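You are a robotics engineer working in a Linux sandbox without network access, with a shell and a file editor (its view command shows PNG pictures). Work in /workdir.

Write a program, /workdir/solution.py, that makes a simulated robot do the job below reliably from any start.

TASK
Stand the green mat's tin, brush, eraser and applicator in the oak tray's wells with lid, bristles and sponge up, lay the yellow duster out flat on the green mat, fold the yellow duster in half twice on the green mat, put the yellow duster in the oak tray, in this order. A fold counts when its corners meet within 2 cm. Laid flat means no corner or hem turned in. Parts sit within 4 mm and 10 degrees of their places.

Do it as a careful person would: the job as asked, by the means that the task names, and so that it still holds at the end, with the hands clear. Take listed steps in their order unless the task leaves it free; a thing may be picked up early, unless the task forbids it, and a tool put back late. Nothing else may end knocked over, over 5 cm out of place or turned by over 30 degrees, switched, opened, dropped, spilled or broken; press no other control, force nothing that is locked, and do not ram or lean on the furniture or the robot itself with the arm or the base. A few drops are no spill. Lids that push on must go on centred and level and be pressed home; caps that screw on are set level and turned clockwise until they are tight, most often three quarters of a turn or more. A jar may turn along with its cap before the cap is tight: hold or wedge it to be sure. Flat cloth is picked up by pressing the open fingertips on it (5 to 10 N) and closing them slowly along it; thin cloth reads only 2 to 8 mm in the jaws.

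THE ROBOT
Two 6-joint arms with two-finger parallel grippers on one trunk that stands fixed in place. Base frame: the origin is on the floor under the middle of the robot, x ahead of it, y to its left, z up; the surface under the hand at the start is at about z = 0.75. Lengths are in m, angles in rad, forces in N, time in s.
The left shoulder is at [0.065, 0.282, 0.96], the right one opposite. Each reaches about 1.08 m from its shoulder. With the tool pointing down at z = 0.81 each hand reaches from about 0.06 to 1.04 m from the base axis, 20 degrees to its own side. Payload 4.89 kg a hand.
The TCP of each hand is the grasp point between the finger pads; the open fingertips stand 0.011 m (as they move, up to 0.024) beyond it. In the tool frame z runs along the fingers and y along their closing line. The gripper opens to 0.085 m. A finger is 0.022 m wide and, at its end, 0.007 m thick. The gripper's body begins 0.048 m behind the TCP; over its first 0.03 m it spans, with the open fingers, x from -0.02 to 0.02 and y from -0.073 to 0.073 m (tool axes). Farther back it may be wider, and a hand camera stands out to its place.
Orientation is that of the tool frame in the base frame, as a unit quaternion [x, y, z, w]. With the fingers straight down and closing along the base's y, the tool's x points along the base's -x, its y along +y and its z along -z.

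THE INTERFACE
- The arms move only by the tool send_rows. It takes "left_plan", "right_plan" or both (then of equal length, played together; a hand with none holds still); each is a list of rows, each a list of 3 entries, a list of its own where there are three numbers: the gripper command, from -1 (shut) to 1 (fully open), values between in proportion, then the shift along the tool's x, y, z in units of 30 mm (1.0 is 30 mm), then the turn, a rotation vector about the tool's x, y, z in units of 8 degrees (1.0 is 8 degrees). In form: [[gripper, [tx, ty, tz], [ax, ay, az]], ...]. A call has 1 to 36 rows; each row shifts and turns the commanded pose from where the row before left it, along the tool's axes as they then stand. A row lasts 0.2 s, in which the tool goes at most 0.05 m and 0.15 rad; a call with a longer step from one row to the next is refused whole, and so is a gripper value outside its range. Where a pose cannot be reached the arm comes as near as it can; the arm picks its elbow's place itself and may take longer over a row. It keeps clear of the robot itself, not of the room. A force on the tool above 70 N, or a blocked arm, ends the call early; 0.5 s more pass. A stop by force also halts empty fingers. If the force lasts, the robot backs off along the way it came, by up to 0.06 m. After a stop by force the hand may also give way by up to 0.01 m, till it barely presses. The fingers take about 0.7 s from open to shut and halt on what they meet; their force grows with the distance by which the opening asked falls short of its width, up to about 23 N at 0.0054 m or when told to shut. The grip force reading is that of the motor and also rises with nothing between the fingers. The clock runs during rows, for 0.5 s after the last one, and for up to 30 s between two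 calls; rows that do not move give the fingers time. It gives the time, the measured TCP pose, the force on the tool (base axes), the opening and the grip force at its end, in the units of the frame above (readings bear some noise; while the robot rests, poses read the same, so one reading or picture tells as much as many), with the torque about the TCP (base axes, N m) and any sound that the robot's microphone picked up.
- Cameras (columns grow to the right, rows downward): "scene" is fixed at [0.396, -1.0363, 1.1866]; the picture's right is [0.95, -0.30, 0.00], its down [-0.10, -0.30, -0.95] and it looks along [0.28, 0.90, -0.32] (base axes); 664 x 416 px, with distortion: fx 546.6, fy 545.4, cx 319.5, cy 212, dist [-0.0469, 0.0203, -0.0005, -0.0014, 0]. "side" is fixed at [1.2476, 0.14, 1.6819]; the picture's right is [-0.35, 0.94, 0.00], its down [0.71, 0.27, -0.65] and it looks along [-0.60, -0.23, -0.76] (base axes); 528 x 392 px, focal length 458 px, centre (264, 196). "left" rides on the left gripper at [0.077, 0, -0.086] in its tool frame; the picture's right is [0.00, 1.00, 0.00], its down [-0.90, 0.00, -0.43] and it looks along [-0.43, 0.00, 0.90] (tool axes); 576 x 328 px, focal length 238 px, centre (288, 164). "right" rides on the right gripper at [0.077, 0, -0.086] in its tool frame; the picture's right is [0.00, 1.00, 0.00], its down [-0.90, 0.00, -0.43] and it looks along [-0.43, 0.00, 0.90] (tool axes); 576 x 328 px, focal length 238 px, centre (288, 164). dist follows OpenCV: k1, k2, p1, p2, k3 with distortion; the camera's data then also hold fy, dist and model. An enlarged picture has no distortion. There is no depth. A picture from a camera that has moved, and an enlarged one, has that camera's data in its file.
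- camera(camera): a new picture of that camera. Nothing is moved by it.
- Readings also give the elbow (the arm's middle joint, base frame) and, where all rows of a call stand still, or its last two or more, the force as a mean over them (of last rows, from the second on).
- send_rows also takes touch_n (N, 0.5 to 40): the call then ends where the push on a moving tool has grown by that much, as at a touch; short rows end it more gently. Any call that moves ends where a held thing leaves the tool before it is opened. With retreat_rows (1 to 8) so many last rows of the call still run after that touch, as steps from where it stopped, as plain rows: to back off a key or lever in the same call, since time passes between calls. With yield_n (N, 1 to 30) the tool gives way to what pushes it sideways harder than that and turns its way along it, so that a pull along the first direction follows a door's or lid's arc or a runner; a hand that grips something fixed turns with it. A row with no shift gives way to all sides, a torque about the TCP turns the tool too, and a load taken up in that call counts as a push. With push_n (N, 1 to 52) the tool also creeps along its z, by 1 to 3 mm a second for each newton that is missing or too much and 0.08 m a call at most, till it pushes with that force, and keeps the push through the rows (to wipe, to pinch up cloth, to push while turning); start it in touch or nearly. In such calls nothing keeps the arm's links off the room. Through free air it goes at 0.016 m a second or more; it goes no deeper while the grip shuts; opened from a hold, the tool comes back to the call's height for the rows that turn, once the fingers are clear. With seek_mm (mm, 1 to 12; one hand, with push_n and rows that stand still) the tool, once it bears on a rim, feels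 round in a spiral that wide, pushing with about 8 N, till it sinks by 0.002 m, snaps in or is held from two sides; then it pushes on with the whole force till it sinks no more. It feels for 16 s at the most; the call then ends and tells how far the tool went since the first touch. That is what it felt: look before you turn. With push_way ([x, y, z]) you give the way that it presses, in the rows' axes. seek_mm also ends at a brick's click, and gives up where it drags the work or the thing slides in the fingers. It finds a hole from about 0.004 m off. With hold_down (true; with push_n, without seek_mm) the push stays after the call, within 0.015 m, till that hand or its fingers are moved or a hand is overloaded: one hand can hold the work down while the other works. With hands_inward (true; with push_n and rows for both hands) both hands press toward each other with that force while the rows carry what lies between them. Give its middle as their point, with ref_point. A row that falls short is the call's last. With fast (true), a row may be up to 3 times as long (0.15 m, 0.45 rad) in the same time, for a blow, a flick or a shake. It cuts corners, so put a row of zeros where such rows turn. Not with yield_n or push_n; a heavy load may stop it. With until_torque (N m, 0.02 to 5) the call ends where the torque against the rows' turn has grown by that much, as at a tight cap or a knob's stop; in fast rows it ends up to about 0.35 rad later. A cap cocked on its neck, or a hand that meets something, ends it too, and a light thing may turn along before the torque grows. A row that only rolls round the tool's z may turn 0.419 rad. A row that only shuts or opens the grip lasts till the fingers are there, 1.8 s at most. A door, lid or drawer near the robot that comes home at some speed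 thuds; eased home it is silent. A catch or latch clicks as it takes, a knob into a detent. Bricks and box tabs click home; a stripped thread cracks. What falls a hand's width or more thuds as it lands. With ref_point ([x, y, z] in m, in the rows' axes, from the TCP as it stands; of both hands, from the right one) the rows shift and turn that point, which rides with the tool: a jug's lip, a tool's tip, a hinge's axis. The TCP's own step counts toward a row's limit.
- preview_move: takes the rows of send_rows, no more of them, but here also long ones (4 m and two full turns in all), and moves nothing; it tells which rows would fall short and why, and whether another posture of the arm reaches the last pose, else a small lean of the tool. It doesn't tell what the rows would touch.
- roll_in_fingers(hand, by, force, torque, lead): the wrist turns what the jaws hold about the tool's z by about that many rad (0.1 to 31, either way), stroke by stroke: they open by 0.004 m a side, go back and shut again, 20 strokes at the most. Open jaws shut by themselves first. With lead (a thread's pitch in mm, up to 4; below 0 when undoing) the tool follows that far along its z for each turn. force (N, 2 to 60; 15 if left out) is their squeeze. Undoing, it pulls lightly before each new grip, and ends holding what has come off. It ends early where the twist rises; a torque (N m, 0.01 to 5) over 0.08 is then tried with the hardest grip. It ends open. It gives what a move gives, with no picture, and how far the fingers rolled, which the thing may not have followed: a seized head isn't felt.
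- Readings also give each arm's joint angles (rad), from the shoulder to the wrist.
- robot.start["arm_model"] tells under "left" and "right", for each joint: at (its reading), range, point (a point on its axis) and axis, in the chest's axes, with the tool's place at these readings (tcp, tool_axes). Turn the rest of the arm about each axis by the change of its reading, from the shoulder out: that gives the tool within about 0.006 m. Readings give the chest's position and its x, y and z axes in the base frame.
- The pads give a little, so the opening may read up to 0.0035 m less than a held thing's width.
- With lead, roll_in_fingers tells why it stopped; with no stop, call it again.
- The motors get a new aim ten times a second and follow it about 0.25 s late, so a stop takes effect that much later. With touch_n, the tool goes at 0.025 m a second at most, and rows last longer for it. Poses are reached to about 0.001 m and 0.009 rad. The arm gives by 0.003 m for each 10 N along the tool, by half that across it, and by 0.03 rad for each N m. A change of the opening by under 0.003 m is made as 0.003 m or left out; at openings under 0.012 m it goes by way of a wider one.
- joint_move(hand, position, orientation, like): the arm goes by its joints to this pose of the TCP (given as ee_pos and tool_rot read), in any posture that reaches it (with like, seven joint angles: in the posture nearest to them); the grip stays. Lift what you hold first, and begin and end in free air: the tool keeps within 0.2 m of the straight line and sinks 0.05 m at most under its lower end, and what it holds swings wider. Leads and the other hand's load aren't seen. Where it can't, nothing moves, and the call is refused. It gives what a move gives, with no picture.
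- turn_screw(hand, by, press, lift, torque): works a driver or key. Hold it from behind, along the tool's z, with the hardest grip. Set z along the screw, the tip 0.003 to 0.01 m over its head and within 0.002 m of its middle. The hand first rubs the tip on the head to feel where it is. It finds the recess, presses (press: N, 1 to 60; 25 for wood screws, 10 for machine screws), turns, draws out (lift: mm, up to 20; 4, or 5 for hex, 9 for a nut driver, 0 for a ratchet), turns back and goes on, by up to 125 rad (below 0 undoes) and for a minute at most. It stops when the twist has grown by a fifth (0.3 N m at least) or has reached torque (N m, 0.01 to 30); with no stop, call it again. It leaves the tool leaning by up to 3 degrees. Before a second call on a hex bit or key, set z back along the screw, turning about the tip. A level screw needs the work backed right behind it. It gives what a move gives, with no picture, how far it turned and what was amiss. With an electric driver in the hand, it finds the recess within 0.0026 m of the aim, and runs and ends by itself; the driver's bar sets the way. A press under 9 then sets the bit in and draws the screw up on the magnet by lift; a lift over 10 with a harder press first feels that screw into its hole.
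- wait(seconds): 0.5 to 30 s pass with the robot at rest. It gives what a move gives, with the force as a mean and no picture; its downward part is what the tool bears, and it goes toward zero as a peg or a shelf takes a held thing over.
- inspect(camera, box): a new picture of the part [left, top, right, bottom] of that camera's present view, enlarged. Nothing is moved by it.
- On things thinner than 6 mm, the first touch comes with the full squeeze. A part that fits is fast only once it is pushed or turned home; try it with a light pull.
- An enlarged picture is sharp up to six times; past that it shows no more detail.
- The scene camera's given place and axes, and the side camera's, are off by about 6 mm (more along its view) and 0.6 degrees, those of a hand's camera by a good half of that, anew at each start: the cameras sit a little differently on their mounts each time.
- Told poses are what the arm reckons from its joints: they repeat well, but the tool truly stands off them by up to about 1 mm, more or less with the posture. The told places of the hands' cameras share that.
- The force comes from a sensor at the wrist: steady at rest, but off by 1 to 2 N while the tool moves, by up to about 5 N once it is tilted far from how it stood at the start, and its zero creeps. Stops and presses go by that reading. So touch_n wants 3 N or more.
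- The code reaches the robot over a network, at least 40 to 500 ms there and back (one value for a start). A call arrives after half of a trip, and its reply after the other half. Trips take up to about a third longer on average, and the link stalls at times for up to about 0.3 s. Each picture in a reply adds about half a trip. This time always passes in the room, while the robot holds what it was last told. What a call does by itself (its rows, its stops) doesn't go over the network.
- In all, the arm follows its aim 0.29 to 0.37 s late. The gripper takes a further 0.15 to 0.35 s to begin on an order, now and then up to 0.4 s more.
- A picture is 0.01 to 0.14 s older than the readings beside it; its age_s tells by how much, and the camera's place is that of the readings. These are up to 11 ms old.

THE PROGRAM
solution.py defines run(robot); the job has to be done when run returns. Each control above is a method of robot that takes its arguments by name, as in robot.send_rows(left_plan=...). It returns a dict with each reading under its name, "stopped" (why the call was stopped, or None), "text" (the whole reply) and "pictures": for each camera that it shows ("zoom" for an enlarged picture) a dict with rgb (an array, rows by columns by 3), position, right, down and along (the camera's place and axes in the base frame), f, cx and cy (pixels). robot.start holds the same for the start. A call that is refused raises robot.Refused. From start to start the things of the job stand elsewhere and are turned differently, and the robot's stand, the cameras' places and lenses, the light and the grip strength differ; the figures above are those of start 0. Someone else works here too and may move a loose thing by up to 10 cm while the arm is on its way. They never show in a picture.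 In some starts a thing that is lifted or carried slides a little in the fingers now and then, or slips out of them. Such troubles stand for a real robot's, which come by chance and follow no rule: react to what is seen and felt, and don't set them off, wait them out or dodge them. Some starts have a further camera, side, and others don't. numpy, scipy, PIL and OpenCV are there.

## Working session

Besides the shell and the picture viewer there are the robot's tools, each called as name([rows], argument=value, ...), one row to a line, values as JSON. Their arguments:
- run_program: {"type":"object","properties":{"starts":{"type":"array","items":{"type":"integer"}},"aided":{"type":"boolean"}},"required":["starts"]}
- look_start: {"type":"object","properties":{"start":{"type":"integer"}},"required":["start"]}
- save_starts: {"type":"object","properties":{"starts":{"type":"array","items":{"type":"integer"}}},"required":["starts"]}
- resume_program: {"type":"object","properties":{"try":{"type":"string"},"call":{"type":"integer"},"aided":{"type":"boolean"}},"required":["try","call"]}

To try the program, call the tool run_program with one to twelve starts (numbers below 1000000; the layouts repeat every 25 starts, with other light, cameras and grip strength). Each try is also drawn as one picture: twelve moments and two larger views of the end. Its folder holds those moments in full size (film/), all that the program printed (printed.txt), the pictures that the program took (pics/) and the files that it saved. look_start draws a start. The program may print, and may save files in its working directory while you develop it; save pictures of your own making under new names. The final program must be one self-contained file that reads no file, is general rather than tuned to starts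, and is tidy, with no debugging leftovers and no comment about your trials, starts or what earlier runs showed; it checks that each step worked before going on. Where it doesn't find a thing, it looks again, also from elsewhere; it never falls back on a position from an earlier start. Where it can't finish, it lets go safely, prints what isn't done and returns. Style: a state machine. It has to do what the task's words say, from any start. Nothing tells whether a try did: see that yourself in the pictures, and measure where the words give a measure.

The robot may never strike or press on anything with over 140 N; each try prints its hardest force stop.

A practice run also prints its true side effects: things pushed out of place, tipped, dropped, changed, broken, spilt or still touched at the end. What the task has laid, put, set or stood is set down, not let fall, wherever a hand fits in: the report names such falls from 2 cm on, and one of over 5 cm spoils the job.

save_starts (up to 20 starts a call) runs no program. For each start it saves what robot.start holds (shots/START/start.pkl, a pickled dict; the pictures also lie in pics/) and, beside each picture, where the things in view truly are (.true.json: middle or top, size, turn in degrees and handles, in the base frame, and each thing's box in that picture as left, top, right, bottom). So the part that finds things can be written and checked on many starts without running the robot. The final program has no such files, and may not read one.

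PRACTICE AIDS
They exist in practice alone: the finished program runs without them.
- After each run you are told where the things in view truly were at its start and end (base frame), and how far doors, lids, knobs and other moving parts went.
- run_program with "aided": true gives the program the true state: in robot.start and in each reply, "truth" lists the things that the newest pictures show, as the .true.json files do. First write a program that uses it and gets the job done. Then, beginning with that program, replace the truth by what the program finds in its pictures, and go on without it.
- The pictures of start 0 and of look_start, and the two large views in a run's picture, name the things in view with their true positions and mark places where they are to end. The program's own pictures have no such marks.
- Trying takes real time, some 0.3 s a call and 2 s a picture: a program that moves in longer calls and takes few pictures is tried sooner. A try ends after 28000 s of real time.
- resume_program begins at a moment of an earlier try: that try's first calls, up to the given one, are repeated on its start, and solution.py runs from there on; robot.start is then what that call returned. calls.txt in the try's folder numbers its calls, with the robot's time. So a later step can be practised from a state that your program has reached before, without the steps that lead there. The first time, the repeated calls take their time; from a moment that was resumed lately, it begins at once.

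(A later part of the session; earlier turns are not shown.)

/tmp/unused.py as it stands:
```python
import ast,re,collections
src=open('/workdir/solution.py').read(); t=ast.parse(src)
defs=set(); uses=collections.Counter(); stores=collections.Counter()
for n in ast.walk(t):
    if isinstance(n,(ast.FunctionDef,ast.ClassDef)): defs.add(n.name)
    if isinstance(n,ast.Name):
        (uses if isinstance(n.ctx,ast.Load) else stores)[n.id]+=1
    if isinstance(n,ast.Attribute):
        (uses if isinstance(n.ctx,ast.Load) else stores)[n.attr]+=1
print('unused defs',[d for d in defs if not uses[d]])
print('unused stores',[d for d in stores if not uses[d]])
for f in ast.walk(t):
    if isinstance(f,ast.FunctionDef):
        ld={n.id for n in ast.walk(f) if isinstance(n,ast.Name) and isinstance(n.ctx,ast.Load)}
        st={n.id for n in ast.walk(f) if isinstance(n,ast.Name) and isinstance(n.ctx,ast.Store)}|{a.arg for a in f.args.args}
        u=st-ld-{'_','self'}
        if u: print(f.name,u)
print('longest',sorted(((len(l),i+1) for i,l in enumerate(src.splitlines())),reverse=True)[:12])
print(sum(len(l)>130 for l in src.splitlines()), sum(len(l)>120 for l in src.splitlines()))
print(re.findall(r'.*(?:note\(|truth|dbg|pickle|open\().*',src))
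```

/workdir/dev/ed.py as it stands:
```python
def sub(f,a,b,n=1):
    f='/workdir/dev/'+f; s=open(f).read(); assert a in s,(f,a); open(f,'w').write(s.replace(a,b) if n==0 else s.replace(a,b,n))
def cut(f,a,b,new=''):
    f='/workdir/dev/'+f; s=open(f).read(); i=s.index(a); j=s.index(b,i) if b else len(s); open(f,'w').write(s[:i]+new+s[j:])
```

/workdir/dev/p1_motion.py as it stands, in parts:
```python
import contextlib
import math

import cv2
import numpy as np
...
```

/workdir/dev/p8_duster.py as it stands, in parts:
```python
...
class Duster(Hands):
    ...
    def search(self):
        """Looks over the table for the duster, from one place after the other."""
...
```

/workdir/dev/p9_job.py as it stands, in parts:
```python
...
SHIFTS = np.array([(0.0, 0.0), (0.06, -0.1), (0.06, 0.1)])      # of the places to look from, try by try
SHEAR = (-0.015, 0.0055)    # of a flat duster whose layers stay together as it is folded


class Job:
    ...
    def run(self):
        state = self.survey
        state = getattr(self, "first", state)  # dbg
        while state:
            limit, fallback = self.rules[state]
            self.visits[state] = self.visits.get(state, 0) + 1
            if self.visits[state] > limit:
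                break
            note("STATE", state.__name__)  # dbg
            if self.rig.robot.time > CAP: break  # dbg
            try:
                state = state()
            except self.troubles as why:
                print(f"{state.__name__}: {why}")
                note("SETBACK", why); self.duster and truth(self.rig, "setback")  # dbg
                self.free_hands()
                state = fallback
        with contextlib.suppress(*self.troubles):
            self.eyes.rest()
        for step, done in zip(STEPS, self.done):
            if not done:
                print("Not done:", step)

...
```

```bash
cd /workdir/dev; sed -n '95,202p' p1_motion.py; grep -n "def travel" -A28 p4_eyes.py;  sed -n '314,328p' ../runs/091_start219/log.txt | sed -E 's/(left|right)_(finger_force|mean force|wrist_force)=(\[[^]]*\]|[^ ]*) ?//g' | cut -c1-260
```

```text
    for extra in np.arange(0.0, 1.5, 0.02):
        rot = tool(yaw, np.asarray(lean) + extra * outward(hand, p))
        if posture(hand, p, rot)[0] <= MAX_SPAN:
            break
    return rot


def shifted(hand, pose, shift):
    """The pose with its fingertips shifted, and leant outward about them as far as it takes to reach."""
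    tip = pose[0] + fingertip(0.0) * pose[1][:, 2] + shift
    for lean in np.arange(0.0, 0.8, 0.02):
        rot = turn(at(-across(outward(hand, tip)), 0) * lean) @ pose[1]
        p = tip - fingertip(0.0) * rot[:, 2]
        if posture(hand, p, rot)[0] <= MAX_SPAN + 0.008:
            break
    return p, rot


def segment(hand, start, goal, step, rows=None):
    """Poses on the straight way between two poses, rolling the way that the last joint allows."""
    (p, rot), (q, end) = start, goal
    axis = np.cross(rot[:, 2], end[:, 2])
    swing = unit(axis) * math.atan2(np.linalg.norm(axis), rot[:, 2] @ end[:, 2])
    rest = (turn(swing) @ rot).T @ end
    twist = math.atan2(rest[1, 0], rest[0, 0])
    rolled = posture(hand, q, end)[1] - posture(hand, p, rot)[1]
    twist += 2 * math.pi * round((rolled - twist) / (2 * math.pi))
    angle = math.hypot(np.linalg.norm(swing), twist)
    n = rows or max(1, math.ceil(apart(p, q) / step), math.ceil(angle / 0.14))
    return [(p + (q - p) * k / n, turn(swing * k / n) @ rot @ turn(UP * twist * k / n))
            for k in range(1, n + 1)]


# ---------------------------------------------------------------- the robot

class Setback(Exception):
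    """A step did not turn out as planned."""


class Rig:
    """Absolute moves and pictures on top of the robot's relative rows."""

    def __init__(self, robot):
        self.robot = robot
        self.reply = robot.start
        self.aim = {h: self.pose(h) for h in HANDS}
        self.asked = {h: min(OPEN, self.gap(h)) for h in HANDS}

    def pose(self, hand):
        return (np.array(self.reply[hand + "_ee_pos"], float),
                Rotation.from_quat(self.reply[hand + "_tool_rot"]).as_matrix())

    def gap(self, hand):
        return float(self.reply[hand + "_finger_gap"])

    def force(self, hand):
        return np.array(self.reply[hand + "_wrist_force"], float)

    def play(self, paths, gaps=None, **options):
        """Run lists of poses (and openings), one row each; returns why it stopped, or None."""
        count = max(len(path) for path in paths.values())
        for first in range(0, count, 36):
            plans = {}
            for hand, path in paths.items():
                plans[hand + "_plan"] = plan = []
                for k in range(first, min(first + 36, count)):
                    (p, rot), (q, end) = self.aim[hand], path[min(k, len(path) - 1)]
                    if gaps and hand in gaps:
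                        self.asked[hand] = gaps[hand][min(k, len(gaps[hand]) - 1)]
                    shift, twist = capped(rot.T @ (q - p), 0.049), capped(Rotation.from_matrix(rot.T @ end).as_rotvec(), 0.149)
                    plan.append([float(np.clip(2 * self.asked[hand] / OPEN - 1, -1, 1)),
                                 (shift / 0.03).tolist(), (twist / math.radians(8)).tolist()])
                    self.aim[hand] = (p + rot @ shift, rot @ turn(twist))
            self.reply = self.robot.send_rows(**plans, **options)
            stopped = self.reply["stopped"]
            misses = {hand: apart(self.aim[hand][0], self.pose(hand)[0]) for hand in paths}
            if not stopped and "push_n" not in options and max(misses.values()) > 0.02:
                stopped = "the arm fell short of its aim"
            for hand in paths:
                if stopped or "push_n" in options or misses[hand] > 0.006:
                    self.aim[hand] = self.pose(hand)
            if stopped:
                return stopped
        return None

    def route(self, ways, step=0.045):
        """Rows through each hand's list of poses; the hands pass their poses together."""
        paths = {hand: [] for hand in ways}
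        for k in range(max(len(poses) for poses in ways.values())):
            legs = {hand: (paths[hand][-1] if paths[hand] else self.aim[hand], poses[min(k, len(poses) - 1)])
                    for hand, poses in ways.items()}
            rows = max(len(segment(hand, *leg, step)) for hand, leg in legs.items())
            for hand, leg in legs.items():
                paths[hand] += segment(hand, *leg, step, rows)
        return paths

    def go(self, hand, *poses, step=0.045, gap=None, **options):
        return self.play(self.route({hand: poses}, step), None if gap is None else {hand: [gap]}, **options)

    def fingers(self, hands, gaps):
        return self.play({h: [self.aim[h]] * len(gaps) for h in hands}, {h: gaps for h in hands})

    def settle(self, hand, pose):
        """Brings the hand to a pose and takes out most of what the arm sags by."""
        self.go(hand, pose, pose, pose, pose)
        miss = pose[0] - self.pose(hand)[0]
        if 0.0005 < np.linalg.norm(miss) < 0.006:
            self.go(hand, *[(pose[0] + 0.7 * miss, pose[1])] * 3)
32:    def travel(self, goals, gap=None):
33-        """Moves hands to their goals by way of a safe height; a hand without a goal goes to rest."""
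34-        rig = self.rig
35-        ends = {hand: goals.get(hand, REST[hand]) for hand in HANDS}
36-        for _ in range(2):
37-            starts, ways = {}, {}
38-            for hand, (q, end) in ends.items():
39-                p, rot = rig.aim[hand]
40-                if hand in goals or apart(p, q) > 0.01:
41-                    starts[hand] = [shifted(hand, (p, rot), max(0.0, TRAVEL_Z - p[2]) * UP)]
42-                    if ends[hand] is REST[hand] and apart(p, rig.aim[OTHER[hand]][0]) < 0.35:
43-                        starts[hand].append(shifted(hand, starts[hand][0], (0.0, 0.12 * SIDE[hand], 0.0)))
44-                    ways[hand] = [(at(q, max(q[2], TRAVEL_Z)), end), (q, end), (q, end)]
45-            rig.play(rig.route(starts))
46-            stopped = rig.reply["stopped"] or rig.play(rig.route(ways), None if gap is None else dict.fromkeys(goals, [gap]))
47-            if not stopped and all(apart(rig.pose(hand)[0], q) < 0.015 for hand, (q, _) in ends.items()):
48-                return
49-        raise Setback(f"an arm did not get where it was to go: {stopped}")
50-
51-    def rest(self):
52-        self.travel(REST, OPEN)
53-
54-    def look(self, hand, target=None, half=None):
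55-        """A picture from where the hand is, enlarged to `half` round the target if that is given."""
56-        if target is None:
57-            data = self.rig.robot.camera(camera=hand)["pictures"][hand]
58-        else:
59-            lens = self.rig.robot.start["pictures"][hand]
60-            p, rot = self.rig.pose(hand)
314 send_rows {'left_plan': 4, 'right_plan': 4} real=4.5 stopped=None time=612.5 left_ee_pos=[0.8223, -0.1075, 0.7839] left_finger_gap=0.0367 right_ee_pos=[0.9202, -0.3515, 0.7831] right_finger_gap=0.0363 
315 send_rows {'left_plan': 6, 'right_plan': 6, 'push_n': 7} real=40.3 stopped=None time=620.4 left_ee_pos=[0.8216, -0.1079, 0.7844] left_finger_gap=0.002 right_ee_pos=[0.9201, -0.3511, 0.7839] right_finger_gap=0.0023 
316 send_rows {'left_plan': 5, 'right_plan': 5} real=7.3 stopped=None time=622.2 left_ee_pos=[0.8222, -0.107, 0.8156] left_finger_gap=0.002 right_ee_pos=[0.9198, -0.3515, 0.815] right_finger_gap=0.0023 
317 send_rows {'left_plan': 24, 'right_plan': 24} real=22.8 stopped=None time=627.8 left_ee_pos=[0.9633, -0.1025, 1.0602] left_finger_gap=0.002 right_ee_pos=[0.9754, -0.374, 1.0693] right_finger_gap=0.0023 
318 wait {'seconds': 1} real=5.3 stopped=None time=629.5 left_ee_pos=[0.9632, -0.103, 1.06] left_finger_gap=0.002 right_ee_pos=[0.9755, -0.374, 1.0683] right_finger_gap=0.0023 
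319 camera {'camera': 'scene'} real=1.6 stopped=None taken=
320 send_rows {'left_plan': 30, 'right_plan': 30} real=34.3 stopped=None time=636.6 left_ee_pos=[0.6593, -0.1095, 0.7884] left_finger_gap=0.002 right_ee_pos=[0.6578, -0.3715, 0.7884] right_finger_gap=0.0023 
321 send_rows {'left_plan': 1, 'right_plan': 1} real=5.9 stopped=None time=638.0 left_ee_pos=[0.6593, -0.1096, 0.7884] left_finger_gap=0.0199 right_ee_pos=[0.6578, -0.3716, 0.7882] right_finger_gap=0.0203 
322 send_rows {'left_plan': 6, 'right_plan': 6} real=5.3 stopped=None time=640.0 left_ee_pos=[0.6137, -0.1098, 0.8581] left_finger_gap=0.0199 right_ee_pos=[0.6129, -0.3724, 0.858] right_finger_gap=0.0203 
323 send_rows {'left_plan': 4, 'right_plan': 4} real=2.2 stopped=None time=641.9 left_ee_pos=[0.6134, 0.0108, 0.8955] left_finger_gap=0.0199 right_ee_pos=[0.6131, -0.3717, 0.8954] right_finger_gap=0.0203 
324 send_rows {'left_plan': 15, 'right_plan': 15} real=4.5 stopped=None time=645.7 left_ee_pos=[0.417, 0.4195, 1.074] left_finger_gap=0.0199 right_ee_pos=[0.7946, -0.3016, 1.1474] right_finger_gap=0.085 
325 inspect {'camera': 'right', 'box': [110, 2, 465, 205]} real=0.8 stopped=None 1.62 times; it has an f, cx and cy of its own=
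326 camera {'camera': 'scene'} real=1.3 stopped=None taken=
327 send_rows {'right_plan': 1} real=1.1 stopped=None time=647.3 left_ee_pos=[0.417, 0.4195, 1.0741] left_finger_gap=0.0199 right_ee_pos=[0.7945, -0.3016, 1.1474] right_finger_gap=0.085 
328 send_rows {'right_plan': 21} real=6.0 stopped=None time=652.3 left_ee_pos=[0.4169, 0.4195, 1.0741] left_finger_gap=0.0199 right_ee_pos=[0.6863, -0.3574, 0.8061] right_finger_gap=0.0 
```

```bash
cat > /tmp/t2.py <<'E'
import glob,re,json,numpy as np
def arr(l): return np.array([list(map(int,x.split())) for x in re.findall(r'\[(-?\d+ -?\d+ -?\d+)\]',l)])
for f in sorted(glob.glob('/workdir/runs/08[46]_start*/notes.txt')+glob.glob('/workdir/runs/091_start*/notes.txt')):
    log={int(l.split()[0]):l for l in open(f.replace('notes','log'))}
    st=None;prev=None
    for l in open(f):
        w=l.split()
        if w[2]=='STATE': st=w[3]; n0=int(w[0])
        if w[2]=='TRUTH' and w[3]=='box':
            C=arr(l)
            if st=='smooth':
                out=[]
                for n in range(n0,int(w[0])):
                    if "'push_n': 3" in log[n]:
                        h='left' if 'left_plan' in log[n] else 'right'
                        g=lambda s,k:np.array(json.loads(re.search(k+r'=(\[[^]]*\])',s).group(1)))
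                        p=g(log[n-1],h+'_ee_pos'); F=g(log[n-1],h+'_wrist_force'); i=np.linalg.norm(prev[:,:2]-p[:2]*1000,axis=1).argmin()
                        out.append('%s z%.0f F%.1f c%d>%d'%(h[0],p[2]*1000-783,F[2],prev[i,2]-759,C[i,2]-759))
                o=np.argsort(prev[:,0])[2:]
                print(f.split('/')[-2].replace('_start',':'),w[0],'drag %.0f'%np.linalg.norm((C-prev)[o,:2],axis=1).max(),'|'.join(out))
            prev=C
E
python3 /tmp/t2.py
```

```text
084:100 235 drag 0 r z2 F0.4 c15>11|r z4 F0.1 c16>10
084:100 501 drag 0 r z5 F0.6 c20>7|r z4 F-0.1 c4>2
084:101 457 drag 2 r z1 F1.9 c14>16|r z4 F1.0 c15>12
084:103 370 drag 0 r z1 F2.4 c16>9|r z2 F0.4 c19>10
084:104 360 drag 0 r z2 F0.3 c10>2|r z3 F1.0 c14>14
084:105 306 drag 0 r z2 F0.5 c2>2|r z2 F0.7 c15>11
084:105 526 drag 1 r z2 F5.6 c15>11|r z2 F0.5 c14>6
084:106 241 drag 0 r z2 F-0.2 c1>1|r z2 F-0.2 c15>11
084:106 427 drag 30 r z2 F3.5 c16>12|r z2 F0.0 c14>12
084:107 346 drag 0 r z1 F3.0 c4>3|r z4 F0.3 c1>1
084:107 549 drag 0 r z3 F0.1 c5>2|r z3 F0.7 c1>1
084:107 566 drag 0 r z3 F0.2 c1>1|r z2 F0.2 c2>2
084:107 599 drag 22 r z1 F4.3 c14>5|r z3 F0.3 c5>0
084:112 310 drag 0 r z3 F1.4 c11>6|r z5 F1.1 c14>15
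084:112 578 drag 0 r z2 F0.9 c3>3|r z4 F1.6 c2>2
084:114 291 drag 0 r z1 F1.5 c15>10|r z3 F-0.1 c18>11
084:114 477 drag 25 r z1 F0.4 c16>14|r z2 F0.0 c15>14
084:118 325 drag 36 r z3 F-0.4 c13>11|r z1 F-0.1 c14>14
084:118 446 drag 20 r z3 F-0.1 c9>7|r z1 F2.4 c16>16
084:120 393 drag 0 r z1 F0.9 c15>11|r z3 F0.2 c16>10
084:123 325 drag 4 r z1 F3.4 c15>11|r z4 F0.0 c13>11
084:123 443 drag 1 r z1 F0.9 c1>1|r z2 F1.0 c11>12
084:123 457 drag 1 r z3 F0.4 c1>1|r z2 F-0.1 c12>10
086:102 319 drag 0 r z1 F2.6 c15>11|r z2 F0.1 c16>10
086:102 493 drag 0 r z2 F-0.4 c6>4|r z2 F-0.6 c15>11
086:108 267 drag 1 r z1 F2.7 c16>10|r z3 F0.6 c14>12
086:109 241 drag 1 r z2 F0.7 c15>11|r z3 F0.5 c16>10
086:109 401 drag 0 r z2 F0.2 c1>1|r z3 F0.0 c1>1
086:109 432 drag 0 r z2 F2.5 c13>11|r z3 F0.1 c14>9
086:109 446 drag 0 r z3 F0.0 c9>7|r z2 F1.9 c11>11
086:109 477 drag 0 r z2 F0.1 c1>1|r z2 F0.4 c15>10
086:110 239 drag 0 r z1 F1.5 c15>10|r z3 F0.5 c10>10
086:110 488 drag 11 r z1 F1.4 c14>14|r z2 F1.0 c12>13
086:110 502 drag 0 r z3 F0.6 c14>13|r z3 F0.8 c13>10
086:111 255 drag 0 r z1 F-0.2 c12>9|r z3 F-0.8 c8>5
086:111 560 drag 33 r z2 F-0.7 c16>11|r z1 F1.0 c18>14
086:113 261 drag 4 r z1 F2.4 c1>1|r z2 F-0.3 c2>2
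086:115 260 drag 31 r z1 F2.9 c16>10|r z2 F0.0 c16>12
086:115 564 drag 1 r z1 F3.7 c20>6|r z2 F-0.2 c8>9
086:117 448 drag 26 r z2 F-0.3 c17>15|r z2 F-0.8 c1>1
086:117 465 drag 1 r z2 F-0.5 c1>1|r z3 F-0.8 c15>14
086:117 495 drag 0 r z2 F2.6 c11>4|r z2 F-1.0 c16>10
086:119 277 drag 0 r z1 F1.7 c1>1|r z1 F0.0 c15>11
086:119 520 drag 1 r z1 F3.2 c6>5|r z2 F-0.2 c1>1
086:128 239 drag 0 r z1 F1.1 c13>5|r z1 F1.3 c16>11
086:128 510 drag 0 r z1 F0.7 c6>2|r z2 F-0.6 c17>7
086:129 286 drag 0 r z2 F-0.3 c14>10|r z1 F-0.3 c15>13
086:129 300 drag 0 r z3 F-0.3 c10>10|r z1 F0.8 c13>13
086:129 561 drag 0 r z1 F-0.4 c5>5|r z2 F-0.1 c17>11
086:148 265 drag 0 r z1 F0.4 c15>10|r z2 F0.3 c16>12
086:148 630 drag 30 r z1 F3.0 c15>13|r z4 F1.1 c13>15
091:105 294 drag 1 r z2 F3.8 c16>8|r z3 F0.3 c15>10
091:107 448 drag 31 r z1 F1.6 c2>1|r z2 F0.1 c9>4|r z2 F0.2 c27>21
091:107 462 drag 0 r z2 F0.3 c1>1|r z4 F0.1 c4>2
091:107 509 drag 0 r z2 F1.7 c23>17|r z2 F1.1 c15>10
091:108 313 drag 1 r z1 F3.8 c16>10|r z2 F0.2 c15>12
091:112 295 drag 5 r z2 F0.9 c1>1|r z2 F1.0 c12>6|r z3 F1.6 c1>1
091:115 311 drag 3 r z1 F2.6 c15>8|r z2 F0.0 c16>12
091:115 418 drag 0 r z2 F0.7 c5>2|r z2 F0.2 c1>1
091:118 270 drag 0 r z1 F2.2 c17>11|r z3 F0.2 c12>12
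091:216 242 drag 1 r z1 F2.6 c14>9|r z3 F0.2 c18>11
091:219 343 drag 26 r z1 F3.1 c14>14|r z3 F0.3 c13>14
091:219 379 drag 1 r z3 F-0.3 c17>13|r z2 F0.0 c1>1|r z3 F-0.1 c0>1
091:219 435 drag 4 r z1 F1.4 c14>11|r z3 F0.3 c14>12|r z2 F0.0 c1>1
091:219 474 drag 6 r z1 F3.6 c18>4|r z3 F-0.1 c1>1|r z4 F0.3 c11>10
091:226 256 drag 0 r z2 F1.0 c15>6|r z3 F0.6 c14>11
091:226 500 drag 28 r z2 F2.3 c16>12|r z2 F0.3 c13>13
091:227 370 drag 1 r z2 F3.7 c10>5|r z2 F-0.2 c2>2
```

```bash
cd /workdir/dev; cat build.py; sed -n 1,30p p1_motion.py; cat > /tmp/ed99.py <<'E'
from ed import *
sub('p9_job.py','''as it is folded
''','''as it is folded
PATIENCE = 9600             # seconds of real time, after which no further step is begun
''')
sub('p9_job.py','''        state = self.survey
        state = getattr''','''        state, deadline = self.survey, time.time() + PATIENCE
        state = getattr''')
sub('p9_job.py','''        while state:
''','''        while state and time.time() < deadline:
''')
sub('p1_motion.py','''import math
''','''import math
import time
''')
E
PYTHONPATH=.:$PYTHONPATH python3 /tmp/ed99.py && python3 build.py final && python3 /tmp/unused.py; grep -n -i -E "dbg|note\(|truth|open\(|pickle|start [0-9]|trial|run [0-9]" ../solution.py; wc ../solution.py; python3 -m pyflakes ../solution.py 2>&1 | head; sed -n 1,30p ../solution.py
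```

```text
import sys,glob,re
final='final' in sys.argv
out=''
for f in sorted(glob.glob('/workdir/dev/p[0-9]*.py')):
    if 'p9' in f and len(sys.argv)>1 and sys.argv[1].endswith('.py'): f='/workdir/dev/'+sys.argv[1]
    lines=[l for l in open(f) if '# build: drop' not in l and not(final and '# dbg' in l)]
    out+='\n\n'+''.join(lines).strip('\n')+'\n'
if 'resume' in sys.argv: out+=open('/workdir/dev/rj.txt').read()
out=out.lstrip('\n')
if not final: out='import sys; sys.path.insert(0,"/workdir/dev")\nfrom dbg import *\n'+out
open('/workdir/solution.py','w').write(out); compile(out,'solution.py','exec'); print(len(out.splitlines()),'lines')
import contextlib
import math

import cv2
import numpy as np
from scipy import ndimage, optimize
from scipy.spatial.transform import Rotation

# ---------------------------------------------------------------- geometry

HANDS = ("left", "right")
OTHER = {"left": "right", "right": "left"}
SIDE = {"left": 1.0, "right": -1.0}
SHOULDER = {h: np.array([0.06, 0.42 * SIDE[h], 0.96]) for h in HANDS}
WRIST_OFFSET, WRIST_LINK, TOOL_LENGTH = 0.134, 0.100, 0.242
MAX_SPAN = 0.800            # shoulder to wrist, a little short of a straight elbow
MAX_ROLL = 2.95             # of the last joint
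OPEN = 0.085
UP = np.array([0.0, 0.0, 1.0])
CAMERA_AT = np.array([0.077, 0.0, -0.086])
CAMERA_AXES = Rotation.from_euler("zy", [math.pi / 2, -0.445]).as_matrix()   # right, down, along
CAMERA_PITCH = 0.445  # build: drop


def unit(v):
    v = np.asarray(v, float)
    return v / max(np.linalg.norm(v), 1e-12)


def capped(v, length):
1916 lines
unused defs ['bristly']
unused stores ['wood', 'pale', 'black', '_']
longest [(138, 1646), (138, 1535), (138, 1020), (136, 834), (134, 1705), (134, 1408), (132, 1666), (131, 1424), (131, 1273), (131, 1249), (130, 1497), (130, 1431)]
10 46
[]
 1916 12103 99590 ../solution.py
python3.13: No module named pyflakes
import contextlib
import math
import time

import cv2
import numpy as np
from scipy import ndimage, optimize
from scipy.spatial.transform import Rotation

# ---------------------------------------------------------------- geometry

HANDS = ("left", "right")
OTHER = {"left": "right", "right": "left"}
SIDE = {"left": 1.0, "right": -1.0}
SHOULDER = {h: np.array([0.06, 0.42 * SIDE[h], 0.96]) for h in HANDS}
WRIST_OFFSET, WRIST_LINK, TOOL_LENGTH = 0.134, 0.100, 0.242
MAX_SPAN = 0.800            # shoulder to wrist, a little short of a straight elbow
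MAX_ROLL = 2.95             # of the last joint
OPEN = 0.085
UP = np.array([0.0, 0.0, 1.0])
CAMERA_AT = np.array([0.077, 0.0, -0.086])
CAMERA_AXES = Rotation.from_euler("zy", [math.pi / 2, -0.445]).as_matrix()   # right, down, along


def unit(v):
    v = np.asarray(v, float)
    return v / max(np.linalg.norm(v), 1e-12)


def capped(v, length):
```

```bash
cd /workdir/dev; sed -i 's/^PATIENCE = 9600  /PATIENCE = 10400 /' p9_job.py; python3 build.py final; grep -n -w "time" ../solution.py; grep -n PATIENCE ../solution.py; cp ../solution.py final_B.txt; rm -rf ../dev_bak_092; mkdir ../dev_bak_092; cp p*.py ../dev_bak_092/; cd ..; dev/py - <<'E'
import importlib.util, symtable, builtins
src=open('/workdir/solution.py').read()
ns={}; exec(compile(src,'s','exec'),ns)
def walk(t):
    for s in t.get_symbols():
        if s.is_global() and s.is_referenced() and s.get_name() not in ns and not hasattr(builtins,s.get_name()): print('undefined',s.get_name(),t.get_name())
    for c in t.get_children(): walk(c)
walk(symtable.symtable(src,'s','exec')); print('ok')
E
```

```text
1916 lines
3:import time
1716:PATIENCE = 10400            # seconds of real time, after which no further step is begun
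1751:        state, deadline = self.survey, time.time() + PATIENCE
1752:        while state and time.time() < deadline:
1777:        """Finds the mat and the tray, each time from other places."""
1716:PATIENCE = 10400            # seconds of real time, after which no further step is begun
1751:        state, deadline = self.survey, time.time() + PATIENCE
undefined h top
ok
```

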